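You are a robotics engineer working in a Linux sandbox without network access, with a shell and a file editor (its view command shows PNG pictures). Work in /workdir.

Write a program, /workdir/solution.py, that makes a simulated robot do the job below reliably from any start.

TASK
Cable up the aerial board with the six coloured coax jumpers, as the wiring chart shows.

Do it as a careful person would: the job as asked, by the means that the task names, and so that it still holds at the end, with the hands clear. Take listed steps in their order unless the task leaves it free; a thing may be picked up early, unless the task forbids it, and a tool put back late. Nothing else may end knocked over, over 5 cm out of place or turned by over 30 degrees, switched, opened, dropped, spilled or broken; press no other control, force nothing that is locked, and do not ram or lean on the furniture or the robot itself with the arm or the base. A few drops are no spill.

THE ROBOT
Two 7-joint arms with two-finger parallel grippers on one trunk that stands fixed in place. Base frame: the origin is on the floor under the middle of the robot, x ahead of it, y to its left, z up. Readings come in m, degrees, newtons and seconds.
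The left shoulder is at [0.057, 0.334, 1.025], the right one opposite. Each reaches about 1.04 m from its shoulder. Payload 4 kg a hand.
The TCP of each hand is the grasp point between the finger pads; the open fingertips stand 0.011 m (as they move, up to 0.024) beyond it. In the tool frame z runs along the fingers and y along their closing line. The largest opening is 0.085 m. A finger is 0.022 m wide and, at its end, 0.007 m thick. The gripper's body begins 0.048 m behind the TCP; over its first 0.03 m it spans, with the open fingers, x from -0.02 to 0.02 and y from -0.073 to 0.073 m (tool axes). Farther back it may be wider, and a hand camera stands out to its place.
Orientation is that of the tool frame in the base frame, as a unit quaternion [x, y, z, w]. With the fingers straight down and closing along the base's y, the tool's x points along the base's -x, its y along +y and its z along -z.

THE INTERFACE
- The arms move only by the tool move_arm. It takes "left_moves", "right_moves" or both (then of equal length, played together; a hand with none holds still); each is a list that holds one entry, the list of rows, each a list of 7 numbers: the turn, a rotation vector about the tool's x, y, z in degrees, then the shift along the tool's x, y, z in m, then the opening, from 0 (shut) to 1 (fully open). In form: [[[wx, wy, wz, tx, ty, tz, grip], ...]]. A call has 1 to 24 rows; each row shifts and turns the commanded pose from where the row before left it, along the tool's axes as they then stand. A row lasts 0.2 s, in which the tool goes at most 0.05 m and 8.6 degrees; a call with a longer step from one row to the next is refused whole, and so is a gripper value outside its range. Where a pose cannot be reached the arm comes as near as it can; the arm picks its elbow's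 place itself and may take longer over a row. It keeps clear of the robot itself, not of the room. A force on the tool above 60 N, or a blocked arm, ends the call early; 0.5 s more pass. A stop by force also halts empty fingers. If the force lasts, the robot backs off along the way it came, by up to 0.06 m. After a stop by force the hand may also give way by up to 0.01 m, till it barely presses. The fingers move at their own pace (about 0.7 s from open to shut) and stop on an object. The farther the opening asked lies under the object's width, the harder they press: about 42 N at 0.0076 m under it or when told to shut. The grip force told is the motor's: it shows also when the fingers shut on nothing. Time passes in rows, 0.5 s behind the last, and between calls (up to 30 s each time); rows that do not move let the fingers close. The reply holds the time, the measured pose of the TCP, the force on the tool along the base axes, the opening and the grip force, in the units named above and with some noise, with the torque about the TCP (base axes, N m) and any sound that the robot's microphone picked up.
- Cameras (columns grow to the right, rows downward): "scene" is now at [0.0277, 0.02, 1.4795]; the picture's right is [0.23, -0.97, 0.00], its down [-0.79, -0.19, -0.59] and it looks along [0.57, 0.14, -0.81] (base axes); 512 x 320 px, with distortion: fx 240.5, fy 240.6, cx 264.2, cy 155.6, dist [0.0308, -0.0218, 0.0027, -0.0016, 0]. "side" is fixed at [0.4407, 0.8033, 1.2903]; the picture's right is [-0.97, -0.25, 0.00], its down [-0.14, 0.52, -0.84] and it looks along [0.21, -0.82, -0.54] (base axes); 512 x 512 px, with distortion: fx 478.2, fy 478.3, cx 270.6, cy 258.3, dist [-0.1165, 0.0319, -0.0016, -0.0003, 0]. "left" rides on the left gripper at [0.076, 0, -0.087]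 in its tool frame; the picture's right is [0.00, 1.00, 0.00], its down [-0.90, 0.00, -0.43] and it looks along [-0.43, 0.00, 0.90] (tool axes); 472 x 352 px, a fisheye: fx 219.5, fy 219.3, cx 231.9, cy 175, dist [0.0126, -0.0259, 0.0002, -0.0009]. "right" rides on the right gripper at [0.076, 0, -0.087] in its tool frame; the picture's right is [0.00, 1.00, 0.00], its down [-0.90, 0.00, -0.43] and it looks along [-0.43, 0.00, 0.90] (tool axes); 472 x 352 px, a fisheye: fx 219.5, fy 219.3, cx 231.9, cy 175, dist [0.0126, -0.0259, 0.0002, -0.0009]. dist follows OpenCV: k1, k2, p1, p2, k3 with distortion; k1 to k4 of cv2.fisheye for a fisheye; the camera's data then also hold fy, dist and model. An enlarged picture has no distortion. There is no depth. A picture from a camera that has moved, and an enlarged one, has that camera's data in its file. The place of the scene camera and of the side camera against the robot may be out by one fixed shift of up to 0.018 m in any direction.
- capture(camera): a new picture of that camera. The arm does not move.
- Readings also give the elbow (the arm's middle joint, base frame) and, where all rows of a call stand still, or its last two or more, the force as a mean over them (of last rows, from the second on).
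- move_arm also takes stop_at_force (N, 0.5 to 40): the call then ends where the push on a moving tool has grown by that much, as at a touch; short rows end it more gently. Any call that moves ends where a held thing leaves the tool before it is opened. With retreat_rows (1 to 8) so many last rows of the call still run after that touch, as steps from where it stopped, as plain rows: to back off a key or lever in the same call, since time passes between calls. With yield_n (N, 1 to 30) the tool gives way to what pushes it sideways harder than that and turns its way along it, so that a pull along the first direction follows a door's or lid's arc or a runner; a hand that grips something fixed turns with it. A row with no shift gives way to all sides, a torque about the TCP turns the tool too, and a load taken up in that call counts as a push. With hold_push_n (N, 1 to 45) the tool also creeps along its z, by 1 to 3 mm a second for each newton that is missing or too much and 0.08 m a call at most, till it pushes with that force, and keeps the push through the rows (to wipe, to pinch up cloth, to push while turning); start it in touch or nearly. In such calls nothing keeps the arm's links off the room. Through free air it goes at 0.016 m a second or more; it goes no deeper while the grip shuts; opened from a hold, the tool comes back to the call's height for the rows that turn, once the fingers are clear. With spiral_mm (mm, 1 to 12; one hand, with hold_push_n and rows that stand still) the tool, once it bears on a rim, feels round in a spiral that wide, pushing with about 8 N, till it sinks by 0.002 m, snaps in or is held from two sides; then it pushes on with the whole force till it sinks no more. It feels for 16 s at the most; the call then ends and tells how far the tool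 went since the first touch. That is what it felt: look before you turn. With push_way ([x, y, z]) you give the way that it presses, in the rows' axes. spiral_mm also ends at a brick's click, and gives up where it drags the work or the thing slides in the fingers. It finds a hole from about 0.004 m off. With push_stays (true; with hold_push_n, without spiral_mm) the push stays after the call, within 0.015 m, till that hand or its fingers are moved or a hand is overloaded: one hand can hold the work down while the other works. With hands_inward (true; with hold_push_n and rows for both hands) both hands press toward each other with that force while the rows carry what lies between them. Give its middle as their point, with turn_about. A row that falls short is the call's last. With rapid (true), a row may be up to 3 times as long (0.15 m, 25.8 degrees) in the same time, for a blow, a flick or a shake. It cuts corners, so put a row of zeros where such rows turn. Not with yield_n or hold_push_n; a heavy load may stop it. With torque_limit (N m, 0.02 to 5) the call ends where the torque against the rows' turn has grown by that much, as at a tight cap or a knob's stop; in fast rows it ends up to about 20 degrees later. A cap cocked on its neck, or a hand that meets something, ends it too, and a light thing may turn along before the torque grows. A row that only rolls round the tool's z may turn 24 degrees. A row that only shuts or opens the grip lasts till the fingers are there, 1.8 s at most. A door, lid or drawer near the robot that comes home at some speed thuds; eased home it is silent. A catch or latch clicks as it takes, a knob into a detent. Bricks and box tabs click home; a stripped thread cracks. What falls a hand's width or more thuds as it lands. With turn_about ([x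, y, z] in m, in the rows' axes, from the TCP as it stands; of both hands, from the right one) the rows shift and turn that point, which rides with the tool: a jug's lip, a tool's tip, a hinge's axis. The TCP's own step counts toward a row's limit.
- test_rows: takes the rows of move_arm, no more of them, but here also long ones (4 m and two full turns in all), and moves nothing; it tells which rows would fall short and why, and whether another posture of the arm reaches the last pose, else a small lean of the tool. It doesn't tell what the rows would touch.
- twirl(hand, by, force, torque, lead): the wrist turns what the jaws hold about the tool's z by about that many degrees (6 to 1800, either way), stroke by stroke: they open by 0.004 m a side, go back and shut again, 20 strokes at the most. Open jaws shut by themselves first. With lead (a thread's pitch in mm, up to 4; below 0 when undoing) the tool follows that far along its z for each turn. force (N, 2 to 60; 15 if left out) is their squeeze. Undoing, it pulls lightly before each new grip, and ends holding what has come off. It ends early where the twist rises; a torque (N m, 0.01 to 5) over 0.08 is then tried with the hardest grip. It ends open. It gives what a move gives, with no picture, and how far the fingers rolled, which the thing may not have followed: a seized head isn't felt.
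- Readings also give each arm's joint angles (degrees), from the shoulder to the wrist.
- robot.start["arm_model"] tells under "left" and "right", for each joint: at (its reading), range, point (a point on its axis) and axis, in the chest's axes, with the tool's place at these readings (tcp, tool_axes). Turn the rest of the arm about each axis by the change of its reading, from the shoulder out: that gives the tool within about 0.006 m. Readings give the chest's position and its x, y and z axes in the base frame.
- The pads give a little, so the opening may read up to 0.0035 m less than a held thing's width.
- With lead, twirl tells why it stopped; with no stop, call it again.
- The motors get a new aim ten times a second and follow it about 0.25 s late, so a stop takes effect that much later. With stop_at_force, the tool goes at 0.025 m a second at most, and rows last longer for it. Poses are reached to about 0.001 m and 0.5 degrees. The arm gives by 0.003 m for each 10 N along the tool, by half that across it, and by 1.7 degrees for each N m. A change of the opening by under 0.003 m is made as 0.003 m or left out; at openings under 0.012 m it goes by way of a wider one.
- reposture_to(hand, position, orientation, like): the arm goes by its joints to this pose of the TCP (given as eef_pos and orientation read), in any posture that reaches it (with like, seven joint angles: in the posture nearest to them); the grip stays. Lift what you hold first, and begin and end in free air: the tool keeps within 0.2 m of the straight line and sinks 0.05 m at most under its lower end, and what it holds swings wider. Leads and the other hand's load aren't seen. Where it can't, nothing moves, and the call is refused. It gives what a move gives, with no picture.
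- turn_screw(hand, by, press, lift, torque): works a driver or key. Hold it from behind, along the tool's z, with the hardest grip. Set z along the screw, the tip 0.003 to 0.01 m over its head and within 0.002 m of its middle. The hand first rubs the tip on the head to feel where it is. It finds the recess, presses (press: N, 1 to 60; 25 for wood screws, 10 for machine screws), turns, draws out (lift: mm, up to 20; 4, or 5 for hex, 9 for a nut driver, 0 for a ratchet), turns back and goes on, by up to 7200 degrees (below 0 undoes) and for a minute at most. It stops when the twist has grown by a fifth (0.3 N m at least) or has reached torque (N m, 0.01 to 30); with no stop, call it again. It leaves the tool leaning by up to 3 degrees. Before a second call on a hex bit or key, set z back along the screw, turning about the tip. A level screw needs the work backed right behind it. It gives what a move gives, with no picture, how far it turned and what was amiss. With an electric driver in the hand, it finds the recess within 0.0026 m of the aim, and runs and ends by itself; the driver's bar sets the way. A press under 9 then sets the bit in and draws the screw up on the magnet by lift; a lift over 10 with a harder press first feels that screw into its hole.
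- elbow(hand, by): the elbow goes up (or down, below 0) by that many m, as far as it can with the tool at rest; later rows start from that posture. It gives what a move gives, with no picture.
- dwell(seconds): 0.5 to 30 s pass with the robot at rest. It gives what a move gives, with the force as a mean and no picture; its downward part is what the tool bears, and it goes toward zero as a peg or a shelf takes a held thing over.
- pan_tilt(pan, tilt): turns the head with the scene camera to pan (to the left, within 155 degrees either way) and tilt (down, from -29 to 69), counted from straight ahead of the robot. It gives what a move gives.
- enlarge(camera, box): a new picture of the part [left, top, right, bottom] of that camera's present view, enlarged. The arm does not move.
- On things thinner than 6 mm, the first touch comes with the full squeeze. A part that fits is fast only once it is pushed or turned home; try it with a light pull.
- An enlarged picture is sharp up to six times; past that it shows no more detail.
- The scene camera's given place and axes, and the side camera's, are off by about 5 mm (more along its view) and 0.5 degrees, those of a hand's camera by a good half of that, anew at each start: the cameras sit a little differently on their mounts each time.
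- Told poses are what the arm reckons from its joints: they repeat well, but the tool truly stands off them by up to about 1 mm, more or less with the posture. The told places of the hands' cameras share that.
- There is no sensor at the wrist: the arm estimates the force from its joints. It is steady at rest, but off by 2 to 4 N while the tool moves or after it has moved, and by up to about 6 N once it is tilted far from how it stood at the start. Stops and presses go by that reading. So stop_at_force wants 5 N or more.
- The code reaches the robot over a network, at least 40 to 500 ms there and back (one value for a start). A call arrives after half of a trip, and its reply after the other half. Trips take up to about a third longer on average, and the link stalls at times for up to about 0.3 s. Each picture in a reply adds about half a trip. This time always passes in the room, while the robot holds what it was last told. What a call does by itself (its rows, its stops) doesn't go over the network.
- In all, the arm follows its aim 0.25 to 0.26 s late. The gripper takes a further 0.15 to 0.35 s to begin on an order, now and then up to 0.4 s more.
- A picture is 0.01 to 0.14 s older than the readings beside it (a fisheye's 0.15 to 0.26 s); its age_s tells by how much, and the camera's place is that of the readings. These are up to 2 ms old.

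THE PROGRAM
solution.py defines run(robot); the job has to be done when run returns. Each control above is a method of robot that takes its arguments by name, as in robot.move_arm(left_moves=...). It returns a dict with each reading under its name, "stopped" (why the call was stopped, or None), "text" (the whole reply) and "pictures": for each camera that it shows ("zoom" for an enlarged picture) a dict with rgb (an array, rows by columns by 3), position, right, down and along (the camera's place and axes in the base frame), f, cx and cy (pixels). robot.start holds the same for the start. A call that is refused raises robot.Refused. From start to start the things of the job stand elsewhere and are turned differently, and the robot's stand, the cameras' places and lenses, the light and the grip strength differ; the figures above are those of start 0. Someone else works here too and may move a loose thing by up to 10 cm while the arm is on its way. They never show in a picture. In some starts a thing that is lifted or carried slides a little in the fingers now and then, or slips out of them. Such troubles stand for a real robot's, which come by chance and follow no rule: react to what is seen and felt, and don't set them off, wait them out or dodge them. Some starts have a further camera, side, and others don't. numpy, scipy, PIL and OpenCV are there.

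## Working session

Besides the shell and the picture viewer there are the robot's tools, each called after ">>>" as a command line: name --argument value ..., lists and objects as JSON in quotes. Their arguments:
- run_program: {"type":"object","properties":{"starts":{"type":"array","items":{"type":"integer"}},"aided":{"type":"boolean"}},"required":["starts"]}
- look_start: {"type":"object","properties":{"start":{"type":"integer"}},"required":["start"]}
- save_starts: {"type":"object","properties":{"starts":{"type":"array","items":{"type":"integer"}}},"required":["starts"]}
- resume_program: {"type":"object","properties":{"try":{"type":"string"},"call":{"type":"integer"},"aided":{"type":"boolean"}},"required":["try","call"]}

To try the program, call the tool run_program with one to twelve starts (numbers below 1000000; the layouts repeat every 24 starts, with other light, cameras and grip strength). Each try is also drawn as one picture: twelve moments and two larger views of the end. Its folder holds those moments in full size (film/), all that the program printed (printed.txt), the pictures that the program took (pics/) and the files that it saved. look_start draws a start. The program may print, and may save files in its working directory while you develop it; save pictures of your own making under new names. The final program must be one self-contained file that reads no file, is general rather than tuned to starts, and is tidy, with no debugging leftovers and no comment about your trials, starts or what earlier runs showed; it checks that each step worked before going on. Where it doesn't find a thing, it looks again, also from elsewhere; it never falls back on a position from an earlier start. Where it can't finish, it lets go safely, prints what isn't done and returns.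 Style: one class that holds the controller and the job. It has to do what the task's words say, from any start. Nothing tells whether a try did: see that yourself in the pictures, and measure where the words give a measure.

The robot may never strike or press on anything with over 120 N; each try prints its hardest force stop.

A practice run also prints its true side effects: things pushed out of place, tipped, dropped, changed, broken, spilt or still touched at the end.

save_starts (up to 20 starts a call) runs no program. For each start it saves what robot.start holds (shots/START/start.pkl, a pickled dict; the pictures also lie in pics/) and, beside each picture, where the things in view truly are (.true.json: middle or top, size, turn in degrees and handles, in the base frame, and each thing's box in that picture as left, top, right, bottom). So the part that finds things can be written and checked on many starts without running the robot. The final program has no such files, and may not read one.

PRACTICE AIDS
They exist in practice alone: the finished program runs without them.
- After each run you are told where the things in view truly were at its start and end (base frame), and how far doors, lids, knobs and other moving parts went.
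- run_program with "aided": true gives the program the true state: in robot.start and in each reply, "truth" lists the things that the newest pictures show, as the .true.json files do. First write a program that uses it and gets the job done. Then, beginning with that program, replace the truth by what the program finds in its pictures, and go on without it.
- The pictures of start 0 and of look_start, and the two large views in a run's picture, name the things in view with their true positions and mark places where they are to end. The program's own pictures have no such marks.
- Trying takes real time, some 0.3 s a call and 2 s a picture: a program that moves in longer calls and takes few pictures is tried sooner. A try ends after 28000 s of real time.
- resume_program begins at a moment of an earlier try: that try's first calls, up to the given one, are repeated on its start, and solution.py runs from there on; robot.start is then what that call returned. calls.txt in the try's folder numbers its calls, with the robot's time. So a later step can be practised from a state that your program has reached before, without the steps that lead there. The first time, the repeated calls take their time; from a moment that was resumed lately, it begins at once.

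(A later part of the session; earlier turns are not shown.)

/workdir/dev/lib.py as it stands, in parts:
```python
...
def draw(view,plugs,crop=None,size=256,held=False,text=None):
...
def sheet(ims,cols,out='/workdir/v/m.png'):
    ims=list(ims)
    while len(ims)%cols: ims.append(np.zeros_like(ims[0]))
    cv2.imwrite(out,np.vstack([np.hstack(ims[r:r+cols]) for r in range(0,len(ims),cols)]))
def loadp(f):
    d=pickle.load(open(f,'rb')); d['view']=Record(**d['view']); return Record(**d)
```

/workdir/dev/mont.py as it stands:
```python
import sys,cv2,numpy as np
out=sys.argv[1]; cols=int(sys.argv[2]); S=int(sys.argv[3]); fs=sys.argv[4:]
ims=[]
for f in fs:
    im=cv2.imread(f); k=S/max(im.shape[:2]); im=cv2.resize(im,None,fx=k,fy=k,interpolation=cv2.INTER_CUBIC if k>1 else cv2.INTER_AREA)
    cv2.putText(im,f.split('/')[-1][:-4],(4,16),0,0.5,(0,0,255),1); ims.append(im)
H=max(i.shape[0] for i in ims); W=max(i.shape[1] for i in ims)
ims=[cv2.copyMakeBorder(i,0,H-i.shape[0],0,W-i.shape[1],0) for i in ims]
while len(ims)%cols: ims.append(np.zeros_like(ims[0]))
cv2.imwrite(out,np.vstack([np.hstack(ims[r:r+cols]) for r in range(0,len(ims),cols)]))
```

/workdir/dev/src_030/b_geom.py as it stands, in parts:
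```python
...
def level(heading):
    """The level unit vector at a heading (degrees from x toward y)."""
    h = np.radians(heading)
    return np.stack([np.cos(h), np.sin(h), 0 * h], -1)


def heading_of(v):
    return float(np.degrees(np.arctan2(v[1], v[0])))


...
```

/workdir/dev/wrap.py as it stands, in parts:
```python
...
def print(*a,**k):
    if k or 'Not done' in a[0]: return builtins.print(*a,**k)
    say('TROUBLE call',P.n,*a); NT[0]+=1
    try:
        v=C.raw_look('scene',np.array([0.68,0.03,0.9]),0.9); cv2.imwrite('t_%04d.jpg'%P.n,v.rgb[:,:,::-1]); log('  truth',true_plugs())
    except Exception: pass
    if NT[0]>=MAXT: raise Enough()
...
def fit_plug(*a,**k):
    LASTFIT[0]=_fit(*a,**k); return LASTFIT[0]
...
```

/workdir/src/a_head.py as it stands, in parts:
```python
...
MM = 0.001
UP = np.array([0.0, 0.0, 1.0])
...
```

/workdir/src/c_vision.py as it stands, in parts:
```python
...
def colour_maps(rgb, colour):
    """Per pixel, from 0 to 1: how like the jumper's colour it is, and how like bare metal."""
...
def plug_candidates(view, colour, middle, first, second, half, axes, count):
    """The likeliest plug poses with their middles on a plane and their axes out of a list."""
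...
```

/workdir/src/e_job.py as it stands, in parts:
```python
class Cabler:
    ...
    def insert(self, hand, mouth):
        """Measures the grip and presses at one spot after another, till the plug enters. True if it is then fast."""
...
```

```bash
cd /workdir; L() { grep -v "   move\|reposture\|lying\|plan_take" runs/$1/log.txt | cut -c1-${2:-170}; }; L 032_start1 260 | head -50; echo; L 032_start8 | sed -n 1,140p
```

```text
44 82 board [ 0.5958  0.0249  0.7907 -4.1297] {'scene': array([-6.5,  4.6, 10.2, -0.8,  3.1,  1. ,  0. ,  0. ,  0. ,  0. , -0. , -0. ,  0. ]), 'left': array([-2.1,  3. , -1.1,  0.7, -2.1, -0. , -4.9,  2.6, -0.3, -0.9,  0.2, -1.4, -0.1]), 'right': array([ 0.6, 
44 82 board [ 0.5959  0.0248  0.7909 -4.1457] {'scene': array([-6.2,  4.5, 10.2, -0.6,  2.8,  1.2,  0. , -0. ,  0. ,  0. ,  0. , -0. , -0. ]), 'left': array([-2.2,  3.1, -1.1,  1.1, -1.8,  0.3, -4.9,  2.1, -0.5, -0.9,  0.2, -1.4, -0.1]), 'right': array([ 0.6, 
45 82 fixtures [(array([0.6934, 0.4726, 0.7402]), 2, array([0.1564, 0.1034, 0.047 ]))]
46 82 == step white {'left': None, 'right': None} 0
46 82 pick_up
47 82   top 0.98 [0. 0. 0. 0.]
53 82   grasp right 2.4 [ 0.7932 -0.1082  0.7682] z [ 0.1191  0.4449 -0.8876] y [-0.992   0.0916 -0.0872] x [-0.0425 -0.8909 -0.4523] D 0.702 open 25 14
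57 98   grasp right 3.5 [ 0.7936 -0.104   0.7682] z [ 0.146   0.4368 -0.8876] y [-0.9845  0.152  -0.0872] x [-0.0969 -0.8866 -0.4523] D 0.695 open 25 14
61 105   took right 0.0136 [ 1.4  0.  23.2]
63 110 == step white {'left': None, 'right': False} 0
63 110 take_hanging left
69 122   hanging [0.5694 0.0577 0.9638] [-0.3341 -0.3524 -0.8742] 29 [0.31] err [17.4 36.7 83.8] tilt 11 0.4s
69 122   hanging None [(array([0.552, 0.021, 0.88 ]), 11), (array([0.562, 0.005, 1.17 ]), 161)]
71 124   hanging [0.5925 0.0674 1.0256] [-0.1112  0.0116 -0.9937] 6 [0.41] err [ 40.5  46.4 145.6] tilt 11 0.6s
73 127   hanging [0.5543 0.0788 1.0329] [-0.0005  0.4029 -0.9152] 24 [0.31] err [  -7.7   73.8 -137.1] tilt 161 0.4s
73 127   hanging None [(array([0.552, 0.021, 0.88 ]), 11), (array([0.562, 0.005, 1.17 ]), 161)]
73 127 TROUBLE call 73 white jumper: the hanging plug was lost from sight
74 127   truth [(array([0.552, 0.021, 0.88 ]), 11), (array([0.562, 0.005, 1.17 ]), 161)]
78 133 == step white {'left': None, 'right': False} 0
78 133 take_hanging left
82 137   hanging [0.5697 0.0612 0.9652] [-0.3469 -0.3539 -0.8686] 30 [0.31] err [18.7 40.2 85.2] tilt 11 0.5s
82 137   hanging None [(array([0.551, 0.021, 0.88 ]), 11), (array([0.562, 0.005, 1.17 ]), 161)]
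84 140   hanging [0.5604 0.0407 0.8993] [ 0.0075  0.0738 -0.9972] 4 [0.55] err [ 9.4 19.7 19.3] tilt 11 0.6s
86 143   hanging [0.5509 0.0262 0.8838] [ 0.0443  0.1758 -0.9834] 10 [0.55] err [-0.1  5.2  3.8] tilt 11 0.4s
88 145   hanging [0.5521 0.0144 0.8765] [ 0.035   0.3553 -0.9341] 21 [0.45] err [ 1.1 -6.6 -3.5] tilt 11 0.4s
90 148   hanging [0.5463 0.0289 0.8873] [ 0.0764  0.1363 -0.9877] 9 [0.42] err [-4.7  7.9  7.3] tilt 11 0.4s
92 150   hanging [0.555  0.0159 0.8782] [-0.044   0.3298 -0.943 ] 19 [0.44] err [ 4.  -5.1 -1.8] tilt 11 0.4s
94 154   follow [-0.5 -0.4  0.6] 0.35 terr [-3.7  0.5  5.6] tilt 11
95 156   took left 0.0136 [ 3.5  0.  18.8]
96 156   held left [ 6.9 -0.7 10.6] ang 50.5 False score 0.34 tilt 11 terr [-0.4  0.4 -2.5] tilt 13
96 156 == step white {'left': False, 'right': False} 0
96 156 hand_over left
99 163 == step white {'left': None, 'right': False} 0
99 163 take_hanging left
103 166   hanging [0.5704 0.0562 0.9637] [-0.2971 -0.4258 -0.8547] 31 [0.35] err [13.4 18.2 81.7] tilt 10 0.4s
105 170   hanging [0.5436 0.0454 0.999 ] [-0.019   0.8369 -0.5471] 57 [0.3] err [ -5.4  23.4 120. ] tilt 6 0.3s
105 170   hanging None [(array([0.549, 0.022, 0.879]), 6), (array([0.562, 0.005, 1.169]), 161)]
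105 170 TROUBLE call 105 white jumper: the hanging plug was lost from sight
106 170   truth [(array([0.549, 0.022, 0.879]), 6), (array([0.562, 0.005, 1.169]), 161)]
110 176 == step white {'left': None, 'right': False} 0
110 176 take_hanging left
114 180   hanging [0.5689 0.0595 0.9641] [-0.358  -0.3487 -0.8661] 30 [0.32] err [19.9 38.5 85.1] tilt 5 0.4s
114 180   hanging None [(array([0.549, 0.021, 0.879]), 5), (array([0.562, 0.005, 1.169]), 161)]
116 182   hanging [0.5599 0.0157 1.0052] [-0.319  -0.8009 -0.5067] 60 [0.46] err [ 10.9  -5.3 126.2] tilt 5 0.6s
119 188   hanging [0.5258 0.0305 1.0166] [ 0.22   -0.6991 -0.6804] 47 [0.31] err [-23.2   8.5 137.6] tilt 5 0.3s
119 188   hanging None [(array([0.549, 0.022, 0.879]), 5), (array([0.558, 0.005, 1.169]), 161)]
119 188 TROUBLE call 119 white jumper: the hanging plug was lost from sight
120 188   truth [(array([0.549, 0.022, 0.879]), 5), (array([0.558, 0.005, 1.169]), 161)]
124 193 == step white {'left': None, 'right': False} 0
124 193 take_hanging left

44 94 board [ 0.5995 -0.0013  0.7906  5.089 ] {'scene': array([ -5.6,   8.1,   5.3,  -1.2, -10. ,  -5.8,  -0. ,  -0. ,  -0. ,  -0. ,   0. ,   0. ,   0. ]), 'left': array(
44 94 board [ 0.5996 -0.0013  0.7905  5.0629] {'scene': array([-5.7,  7.9,  5.5, -1.4, -9.8, -5.2,  0. , -0. , -0. , -0. , -0. ,  0. , -0. ]), 'left': array([-1.5,  1.4, 
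45 94 fixtures [(array([0.697 , 0.478 , 0.7398]), 90, array([0.11 , 0.151, 0.047]))]
46 94 == step white {'left': None, 'right': None} 0
46 94 pick_up
47 94   top 0.98 [0. 0. 0. 0.]
53 94   grasp right 4.6 [ 0.8207 -0.0983  0.7678] z [ 0.154   0.4341 -0.8876] y [-0.9816  0.17   -0.0872] x [-0.1131 -0.8847 -0.4523] D 0.721 open 28 14
57 110   grasp right 9.3 [ 0.8172 -0.0927  0.7672] z [ 0.2576  0.0256 -0.9659] y [-0.9612 -0.0955 -0.2588] x [ 0.0989 -0.9951  0.    ] D 0.718 open 22 14
59 113   grasp right 6.2 [ 0.8173 -0.0922  0.7672] z [ 0.2578  0.0228 -0.9659] y [-0.9622 -0.085  -0.2588] x [ 0.088  -0.9961 -0.    ] D 0.719 open 22 14
65 122   took right 0.014 [ 2.2 -0.  20.6]
67 128 == step white {'left': None, 'right': False} 0
67 128 take_hanging left
76 150   hanging [ 0.641  -0.0173  0.9879] [-0.1537 -0.082  -0.9847] 10 [0.51 0.54] err [ 0.  -0.3  0.9] tilt 10 1.3s
79 154   hanging [ 0.6409 -0.0171  0.9881] [-0.1544 -0.081  -0.9847] 10 [0.42 0.57] err [-0.1 -0.1  1.1] tilt 10 1.0s
81 157   follow [ 0.5  0.2 -0.7] 0.45 terr [-0.3  0.4 -0.3] tilt 10
82 160   took left 0.0136 [ 5.4  0.  20.3]
83 160   held left [ 6.  -0.4 19.8] ang 47.7 True score 0.36 tilt 10 terr [ 0.  -0.2 -1.1] tilt 10
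83 160 == step white {'left': True, 'right': False} 0
83 160 hand_over right
88 168 == step white {'left': True, 'right': None} 0
88 168 take_hanging right
93 174   hanging [0.5922 0.0175 0.9981] [-0.1346  0.1182 -0.9838] 10 [0.57 0.53] err [ 0.2 -0.5  1.1] tilt 10 1.2s
96 177   hanging [0.5921 0.0177 0.9976] [-0.1353  0.1193 -0.9836] 10 [0.52 0.49] err [ 0.1 -0.3  0.6] tilt 10 0.9s
98 180   follow [0.  0.  0.1] 0.60 terr [-0.7 -0.4 -0.4] tilt 10
99 183   took right 0.0136 [ 3.8 -0.  19.8]
100 183   held right [ 5.7  0.5 18.3] ang 49.2 True score 0.45 tilt 4 terr [ 0.3  0.4 -2.9] tilt 6
100 183 == step white {'left': True, 'right': True} 0
100 183 carry_to_board
103 190 plug_in left AMPLIFIER IN
107 193   held left [ 5.8 -0.5 19.8] ang 48.3 True score 0.38 tilt 0 terr [-0.6 -0.  -1.1] tilt 0
108 194   probe left mouth [ 0.2 -0.4] [0.3, 0.0, 1.6]
109 195    nudge [  0.    0.  -12.5] h 7.6 [-3.2, 2.5, 11.8] off -1.2 0.3 
110 196    nudge [-2.6  1.6 -5. ] h 5.6 [-0.6, 1.7, 14.9] off -1.4 -0.0 
111 197   ! move_arm None |  | ['heard: snap']
111 197    nudge [ -2.3   1.6 -11. ] h 1.0 [1.7, 0.5, 22.3] off -1.5 -0.3 snap
112 199    nudge [ 4.  -1.6 18.7] h 1.1 [2.0, 0.5, -1.7] off -0.9 0.2 
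112 199   pressed (True, True)
116 204   seated AMPLIFIER IN left BA [0.6728 0.0675 0.7905] true (array([0.673, 0.067, 0.803]), 1)
116 204 == step white {'left': None, 'right': True} 1
116 204 plug_in right FILTER OUT
120 207   held right [ 5.6  0.5 17.7] ang 50.7 True score 0.49 tilt 1 terr [ 1.  -0.4 -2.5] tilt 3
122 209   probe right mouth [-0.2  0.2] [-2.9, 0.6, 0.3]
123 211    nudge [  0.    0.  -12.5] h 10.3 [-6.9, -2.1, 12.2] off 0.6 -0.4 
124 212    nudge [ 0.   0.  12.5] h 13.6 [-2.0, 1.4, -1.6] off 0.3 -0.7 
124 212   pressed (False, False)
127 214   probe right mouth [-0.2  0.2] [-1.5, -0.4, -1.5]
128 216    nudge [  0.    0.  -12.5] h 7.8 [-4.5, -3.5, 8.8] off -2.0 0.2 
129 217    nudge [-2.2 -2.1 -5. ] h 6.2 [-1.8, 0.3, 11.2] off -2.5 0.3 
130 218   ! move_arm None |  | ['heard: snap']
130 218    nudge [ -1.7  -0.9 -11. ] h 1.2 [-3.3, 0.2, 18.1] off -2.1 0.2 snap
131 220    nudge [ 3.1  2.4 18.9] h 1.4 [-0.1, 2.0, -5.6] off -2.3 0.2 
131 220   pressed (True, True)
135 225   seated FILTER OUT right BA [0.5924 0.0804 0.7905] true (array([0.593, 0.081, 0.803]), 1)
135 225 == step yellow {'left': None, 'right': None} 2
135 225 pick_up
140 236   top 0.95 [0. 0. 0. 0.]
146 236   grasp left 0.7 [0.7886 0.2401 0.7657] z [ 0.1465  0.055  -0.9877] y [-0.3514  0.9362 -0.    ] x [-0.9247 -0.347  -0.1564] D 0.694 open 22 14
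150 256   grasp left 0.7 [0.7886 0.2404 0.7657] z [ 0.1467  0.0544 -0.9877] y [-0.3478  0.9376 -0.    ] x [-0.926  -0.3435 -0.1564] D 0.694 open 22 14
154 262   took left 0.014 [ 1.7  0.  18.6]
156 268 == step yellow {'left': False, 'right': None} 2
156 268 take_hanging right
162 283   hanging [0.6381 0.0223 0.9822] [-0.1395  0.0527 -0.9888] 9 [0.6  0.65] err [0.1 0.3 1.2] tilt 9 1.2s
165 287   hanging [0.6381 0.0223 0.9824] [-0.1456  0.054  -0.9879] 9 [0.64 0.69] err [0.1 0.3 1.4] tilt 9 1.0s
167 290   follow [-0.6  0.  -0.4] 0.64 terr [-0.9  0.5 -0.5] tilt 9
168 292   took right 0.014 [ 5.1  0.  20.3]
169 292   held right [ 5.9  0.8 19.8] ang 48.1 True score 0.56 tilt 3 terr [ 0.4 -0.2 -1.7] tilt 4
169 292 == step yellow {'left': False, 'right': True} 2
169 292 hand_over left
174 301 == step yellow {'left': None, 'right': True} 2
174 301 take_hanging left
179 306   hanging [ 0.5971 -0.0212  1.0002] [-0.0638 -0.0568 -0.9963] 5 [0.65 0.65] err [ 0.1 -0.2  0.2] tilt 5 1.1s
182 309   hanging [ 0.5973 -0.0212  1.    ] [-0.0699 -0.0633 -0.9955] 5 [0.66 0.65] err [ 0.3 -0.2  1. ] tilt 5 0.9s
184 312   follow [-0.  -0.4 -0.2] 0.67 terr [-0.7 -0.6 -0.4] tilt 5
185 314   took left 0.014 [ 4.9 -0.  20.7]
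186 314   held left [ 5.8 -0.8 19.8] ang 48.3 True score 0.55 tilt 4 terr [ 0.   0.3 -1.6] tilt 3
186 314 == step yellow {'left': True, 'right': True} 2
186 314 carry_to_board
189 320 plug_in right AMPLIFIER OUT
193 323   held right [ 6.   1.  19.4] ang 48.8 True score 0.51 tilt 1 terr [ 1.2  0.5 -1.5] tilt 0
196 326   probe right mouth [ 0.2 -0.2] [-2.5, -0.4, -2.1]
197 327    nudge [  0.    0.  -12.5] h 9.5 [-6.3, -3.5, 10.5] off -0.0 -0.2 
198 329    nudge [ 0.   0.  12.5] h 12.9 [-1.8, -0.9, -2.1] off -0.0 -0.1 
198 329   pressed (False, False)
201 331   probe right mouth [ 0.2 -0.2] [-1.9, -1.5, -1.2]
202 332    nudge [  0.    0.  -12.5] h 7.4 [-3.5, -0.4, 7.5] off -1.1 0.0 
203 334    nudge [-1.6  0.1 -5. ] h 5.6 [-1.9, -2.0, 11.0] off -1.2 0.3 
204 335   ! move_arm None |  | ['heard: snap']
204 335    nudge [ -1.7  -1.2 -11. ] h 0.5 [-2.3, -1.4, 17.1] off -1.2 0.4 snap
205 336    nudge [ 3.5  1.4 18.9] h 0.6 [-0.2, 1.3, -4.6] off -1.0 0.2 
205 336   pressed (True, True)
209 341   seated AMPLIFIER OUT right BA [0.6781 0.0077 0.7905] true (array([0.679, 0.008, 0.803]), 1)
209 341 == step yellow {'left': True, 'right': None} 3
209 341 plug_in left SPLITTER IN
213 345   held left [ 5.7 -0.7 20. ] ang 47.8 True score 0.53 tilt 0 terr [ 0.6  0.5 -1.2] tilt 0
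216 348   probe left mouth [-0.4  0.4] [0.3, -0.8, -0.6]
217 349    nudge [  0.    0.  -12.5] h 6.0 [-3.4, 0.0, 8.7] off -0.5 -0.2 
218 350    nudge [-2.6  0.9 -5. ] h 4.9 [0.4, 0.0, 12.8] off -1.0 0.1 
219 351   ! move_arm None |  | ['heard: snap']
219 351    nudge [ -1.6   1.5 -11. ] h 0.4 [-1.0, 0.5, 22.1] off -1.0 0.4 snap
220 353    nudge [ 2.5 -1.9 18.7] h 0.5 [4.6, -2.3, -3.8] off -0.7 0.2 
220 353   pressed (True, True)
224 358   seated SPLITTER IN left BA [ 0.5996 -0.0013  0.7905] true (array([ 0.6  , -0.001,  0.803]), 1)
224 358 == step blue {'left': None, 'right': None} 4
224 358 pick_up
229 369   top 0.92 [0. 0. 0. 0.]
235 369   grasp left 2.2 [0.7908 0.1122 0.7666] z [ 0.0965 -0.4436 -0.891 ] y [ 0.9771  0.2126 -0.    ] x [-0.1894  0.8706 -0.454 ] D 0.706 open 22 14
239 388   grasp left 2.1 [0.7912 0.1108 0.7666] z [ 0.0922 -0.4445 -0.891 ] y [ 0.9791  0.2032 -0.    ] x [-0.181   0.8724 -0.454 ] D 0.708 open 22 14
243 394   took left 0.014 [ 5.  -0.  19.5]
245 399 == step blue {'left': False, 'right': None} 4
245 399 take_hanging right
245 399 TROUBLE call 245 blue jumper: the left arm finds no way to its goal
246 399   truth [(array([0.797, 0.124, 1.162]), 78), (array([0.823, 0.015, 0.932]), 7)]
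248 403 == step blue {'left': False, 'right': None} 4
248 403 take_hanging right
248 403 TROUBLE call 248 blue jumper: the left arm finds no way to its goal
249 403   truth [(array([0.797, 0.124, 1.162]), 78), (array([0.828, 0.045, 0.928]), 9)]
251 408 == step blue {'left': False, 'right': None} 4
251 408 take_hanging right
251 408 TROUBLE call 251 blue jumper: the left arm finds no way to its goal
252 408   truth [(array([0.797, 0.124, 1.162]), 78), (array([0.828, 0.045, 0.928]), 9)]
254 412 == step blue {'left': False, 'right': None} 4
254 412 take_hanging right
254 412 TROUBLE call 254 blue jumper: the left arm finds no way to its goal
255 412   truth [(array([0.797, 0.124, 1.162]), 78), (array([0.828, 0.045, 0.928]), 9)]
257 416 == step blue {'left': False, 'right': None} 4
257 416 take_hanging right
257 416 TROUBLE call 257 blue jumper: the left arm finds no way to its goal
258 416   truth [(array([0.797, 0.124, 1.162]), 78), (array([0.828, 0.045, 0.928]), 9)]
260 420 == step blue {'left': False, 'right': None} 4
260 420 take_hanging right
260 420 TROUBLE call 260 blue jumper: the left arm finds no way to its goal
261 420   truth [(array([0.797, 0.124, 1.162]), 78), (array([0.828, 0.045, 0.928]), 9)]
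263 424 == step blue {'left': False, 'right': None} 4
263 424 take_hanging right
263 424 TROUBLE call 263 blue jumper: the left arm finds no way to its goal
264 424   truth [(array([0.797, 0.124, 1.162]), 78), (array([0.828, 0.045, 0.928]), 9)]
264 424 end: calls 264 clock 424.3 seated 4
```

```bash
cd /workdir; grep "lying" runs/032_start1/log.txt | head; sed -n '/^235 /,/^248 /p' runs/032_start8/log.txt | cut -c1-260; ls runs/032_start1 | grep "^o_" | head -8; python dev/mont.py v/m.png 3 520 runs/032_start1/o_005*lying.jpg runs/032_start1/o_0069*.jpg runs/032_start1/t_0074.jpg runs/032_start1/o_0084*
```

```text
53 82   lying [ 0.8629 -0.0857  0.7471] -72 0.48 err [-1.1  1.3  0.1] tilt 90
53 82   lying [ 0.7957 -0.1041  0.7471] -87 0.47 err [-0.3  0.9  0.1] tilt 88
53 82   lying [ 0.8635 -0.086   0.7471] -72 0.48 err [-0.5  1.   0.1] tilt 90
53 82   lying [ 0.7965 -0.1045  0.7471] -88 0.47 err [0.5 0.5 0.1] tilt 88
57 98   lying [ 0.7964 -0.096   0.7471] 89 0.3 err [0.4 9.  0.1] tilt 88
235 369   lying [0.7917 0.108  0.7467] 102 0.46 err [ 0.7 -1.  -0.3] tilt 90
235 369   lying [0.8355 0.1195 0.7467] 105 0.44 err [ 0.5 -0.5 -0.3] tilt 90
235 369   grasp left 2.2 [0.7908 0.1122 0.7666] z [ 0.0965 -0.4436 -0.891 ] y [ 0.9771  0.2126 -0.    ] x [-0.1894  0.8706 -0.454 ] D 0.706 open 22 14
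236 375    move left 3 [0.4699, 0.4197, 1.1201] [-25.  15. -18.  76.   5.  90.  98.] [0.9, -2.1, 0.3] 0.0296
237 385    reposture left [0.786 0.134 1.   ] [   2.   55.   -8.   37.  -21.   72. -103.] [   3.   55.   -5.   36.  -24.   74. -101.]
238 388    move left 8 [0.7863, 0.1327, 0.8108] [   3.   70.   -6.   35.  -22.   68. -100.] [-0.3, -2.2, 1.4] 0.0296
239 388   lying [0.7921 0.1066 0.7467] 102 0.32 err [ 1.1 -2.4 -0.3] tilt 90
239 388   grasp left 2.1 [0.7912 0.1108 0.7666] z [ 0.0922 -0.4445 -0.891 ] y [ 0.9791  0.2032 -0.    ] x [-0.181   0.8724 -0.454 ] D 0.708 open 22 14
240 390    move left 3 [0.7864, 0.1327, 0.8112] [   3.   70.   -6.   35.  -22.   68. -100.] [-0.4, -2.1, 1.3] 0.0216
241 391    move left 2 [0.7893, 0.1169, 0.7827] [   5.   73.   -6.   33.  -22.   66. -100.] [0.1, 0.7, 0.6] 0.0216
242 392    move left 1 [0.7912, 0.1095, 0.7667] [   6.   75.   -5.   32.  -22.   66. -100.] [-0.5, 1.2, 3.6] 0.0216
243 394    move left 3 [0.7908, 0.1092, 0.7669] [   6.   75.   -5.   32.  -22.   66. -100.] [-0.6, 0.5, 3.7] 0.014
243 394   took left 0.014 [ 5.  -0.  19.5]
244 395    move left 3 [0.7871, 0.1276, 0.8017] [   4.   71.   -5.   34.  -22.   67. -100.] [1.5, -1.5, -1.1] 0.014
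245 399    move left 18 [0.7879, 0.1271, 1.1797] [  0.  42.  -9.  38. -27.  68. -98.] [0.3, -0.1, -0.1] 0.014
245 399 == step blue {'left': False, 'right': None} 4
245 399 take_hanging right
245 399   refused reposture_to it found no way there; nothing moved [0.7   0.052 1.162] [ 14.  36. -10.  43.  -6.  73. -24.]
245 399   refused reposture_to it found no way there; nothing moved [0.619 0.013 1.176] [ 28.  30. -11.  48.  14.  78.  50.]
245 399   refused reposture_to it found no way there; nothing moved [ 0.553 -0.007  1.227] [ 42.  24. -12.  53.  34.  83. 125.]
245 399   refused reposture_to it found no way there; nothing moved [ 0.553 -0.007  1.227] [ 38.  25. -19.  53.  38.  85. 123.]
245 399   refused reposture_to it found no way there; nothing moved [ 0.553 -0.007  1.227] [ 46.  24.  -5.  53.  31.  82. 126.]
245 399   refused reposture_to it found no way there; nothing moved [ 0.553 -0.007  1.227] [ 35.  25. -26.  53.  41.  86. 121.]
245 399   refused reposture_to it found no way there; nothing moved [ 0.553 -0.007  1.227] [ 49.  24.   2.  53.  27.  81. 128.]
245 399   refused reposture_to it found no way there; nothing moved [ 0.553 -0.007  1.227] [ 32.  26. -32.  53.  45.  87. 120.]
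245 399   refused reposture_to it found no way there; nothing moved [ 0.553 -0.007  1.227] [ 53.  24.   9.  53.  23.  80. 130.]
245 399   refused reposture_to it found no way there; nothing moved [ 0.553 -0.007  1.227] [ 29.  27. -39.  53.  48.  89. 118.]
245 399   refused reposture_to it found no way there; nothing moved [ 0.553 -0.007  1.227] [ 57.  24.  16.  53.  19.  80. 132.]
245 399   refused reposture_to it found no way there; nothing moved [ 0.553 -0.007  1.227] [ 60.  25.  23.  53.  16.  79. 134.]
245 399   refused reposture_to it found no way there; nothing moved [ 0.553 -0.007  1.227] [ 27.  28. -45.  53.  52.  90. 117.]
245 399   refused reposture_to it found no way there; nothing moved [ 0.553 -0.007  1.227] [ 63.  26.  29.  53.  12.  79. 136.]
245 399   refused reposture_to it found no way there; nothing moved [ 0.553 -0.007  1.227] [ 25.  29. -50.  53.  55.  92. 116.]
245 399   refused reposture_to it found no way there; nothing moved [ 0.553 -0.007  1.227] [ 66.  26.  36.  53.   8.  78. 138.]
245 399   refused reposture_to it found no way there; nothing moved [ 0.553 -0.007  1.227] [ 23.  30. -55.  53.  59.  94. 115.]
245 399   refused reposture_to it found no way there; nothing moved [ 0.553 -0.007  1.227] [ 21.  32. -61.  53.  62.  95. 114.]
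245 399   refused reposture_to it found no way there; nothing moved [ 0.553 -0.007  1.227] [ 20.  33. -65.  53.  65.  97. 113.]
245 399   refused reposture_to it found no way there; nothing moved [ 0.553 -0.007  1.227] [ 19.  34. -70.  53.  69.  99. 112.]
245 399   refused reposture_to it found no way there; nothing moved [ 0.553 -0.007  1.227] [ 18.  36. -74.  53.  72. 101. 111.]
245 399   refused reposture_to it found no way there; nothing moved [ 0.553 -0.007  1.227] [ 17.  37. -78.  53.  75. 103. 111.]
245 399   refused reposture_to it found no way there; nothing moved [ 0.553 -0.007  1.227] [ 17.  39. -82.  53.  79. 105. 110.]
245 399 TROUBLE call 245 blue jumper: the left arm finds no way to its goal
246 399   truth [(array([0.797, 0.124, 1.162]), 78), (array([0.823, 0.015, 0.932]), 7)]
248 403    move right 1 [0.4702, -0.4199, 1.1201] [-26.  16. -19.  75.   5.  90. -82.] [-1.6, -0.2, -0.4] 0.0296
o_0057_white_lying.jpg
o_0069_white_hang0.jpg
o_0071_white_hang0.jpg
o_0073_white_hang0.jpg
o_0082_white_hang0.jpg
o_0084_white_hang0.jpg
o_0086_white_hang0.jpg
o_0088_white_hang0.jpg
```

View /workdir/v/m.png

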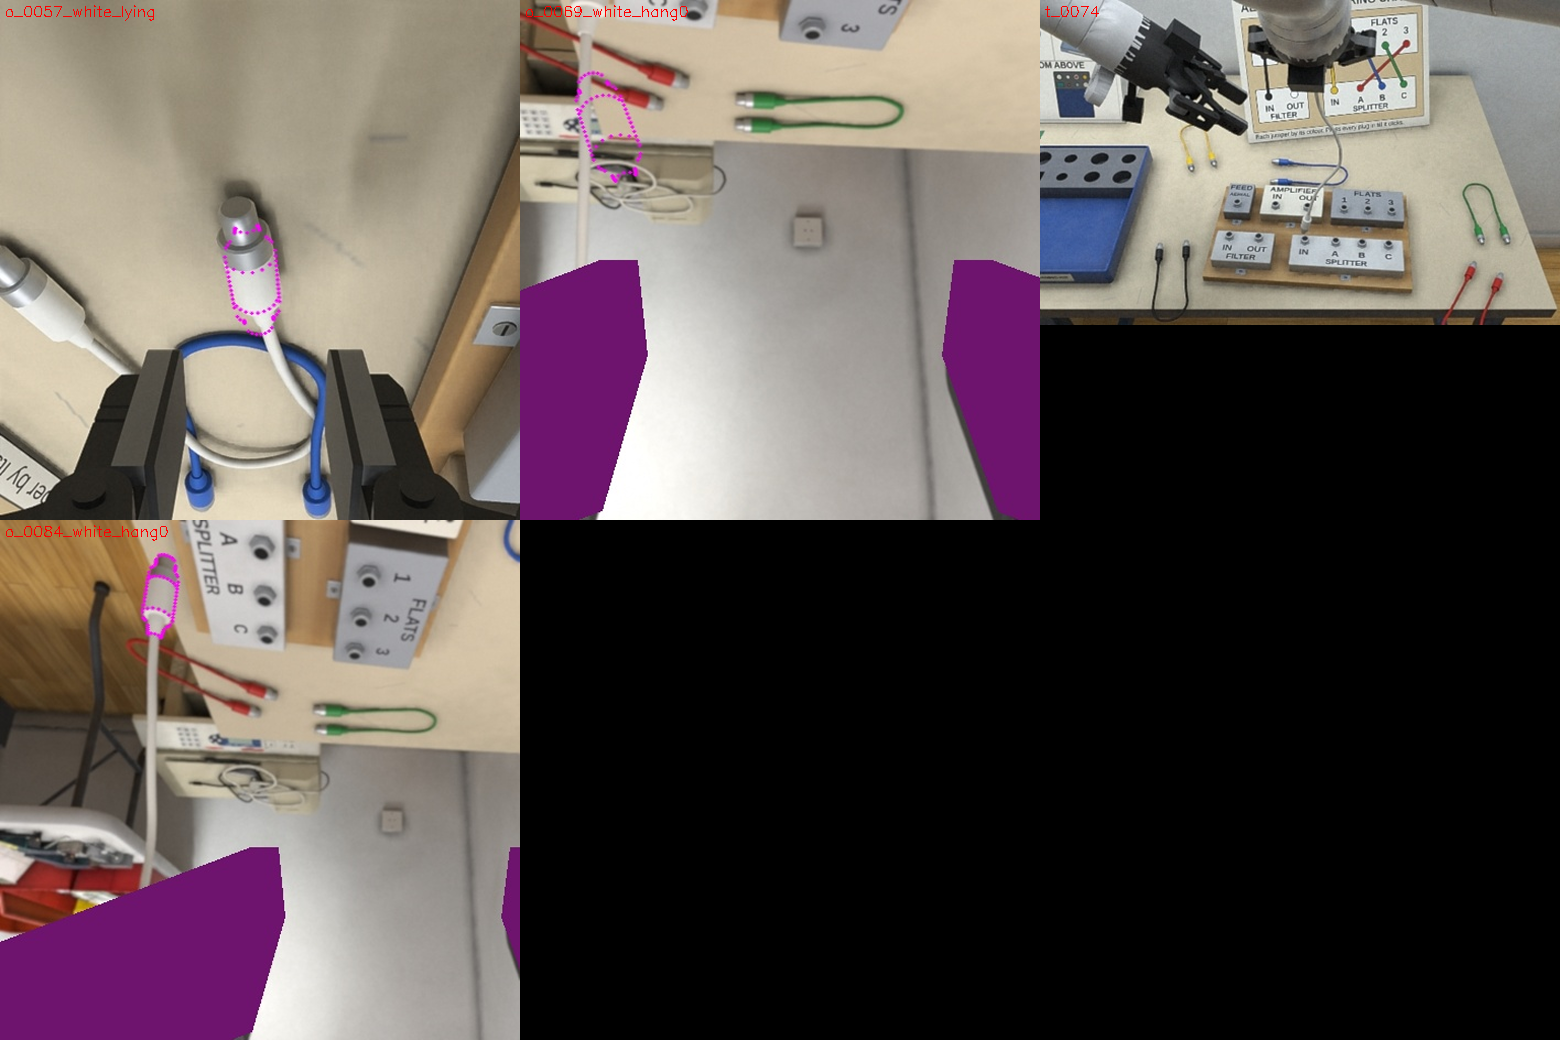

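```bash
cd /workdir; cat > dev/t_ly.py <<'EOF'
import sys; sys.path.insert(0,'/workdir/dev')
from lib import *
d=loadp(sys.argv[1]); v=d.view; colour=d.colour
z=0.7471
mid=np.append(d.point[:2],z)
g=plug_candidates(v,colour,mid,level(0),level(90),0.035,level(np.arange(0.0,360,10)),6)
ims=[]
for p in g+[Record(middle=np.array([0.796,-0.105,z]),axis=level(-87),score=0)]:
    q=fit_plug([v],colour,p,2*MM*level(np.array([0,90])),0.1*UP,blurs=(0.8,0.4))
    print(p.middle,round(heading_of(p.axis)),round(p.score,2),q.middle,round(heading_of(q.axis)),round(q.score,2))
    ims.append(draw(v,[q],0.03,400))
c,m=colour_maps(v.rgb,colour)
ims.append(cv2.resize(cv2.cvtColor((c*255).astype(np.uint8),cv2.COLOR_GRAY2BGR),(400,400)))
sheet(ims,4)
EOF
python dev/t_ly.py runs/032_start1/v_0057.pkl
```

```text
[ 0.797 -0.094  0.747] 90 0.47 [ 0.796 -0.096  0.747] 89 0.3
[ 0.796 -0.098  0.747] -100 0.46 [ 0.794 -0.099  0.747] -94 0.23
[ 0.796 -0.091  0.747] -100 0.44 [ 0.795 -0.094  0.747] -99 0.23
[ 0.798 -0.109  0.747] -90 0.44 [ 0.797 -0.109  0.747] -88 0.24
[ 0.795 -0.101  0.747] 80 0.42 [ 0.797 -0.097  0.747] 90 0.31
[ 0.795 -0.118  0.747] 100 0.4 [ 0.795 -0.116  0.747] 94 0.11
[ 0.796 -0.105  0.747] -87 0 [ 0.797 -0.103  0.747] -87 0.34
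```

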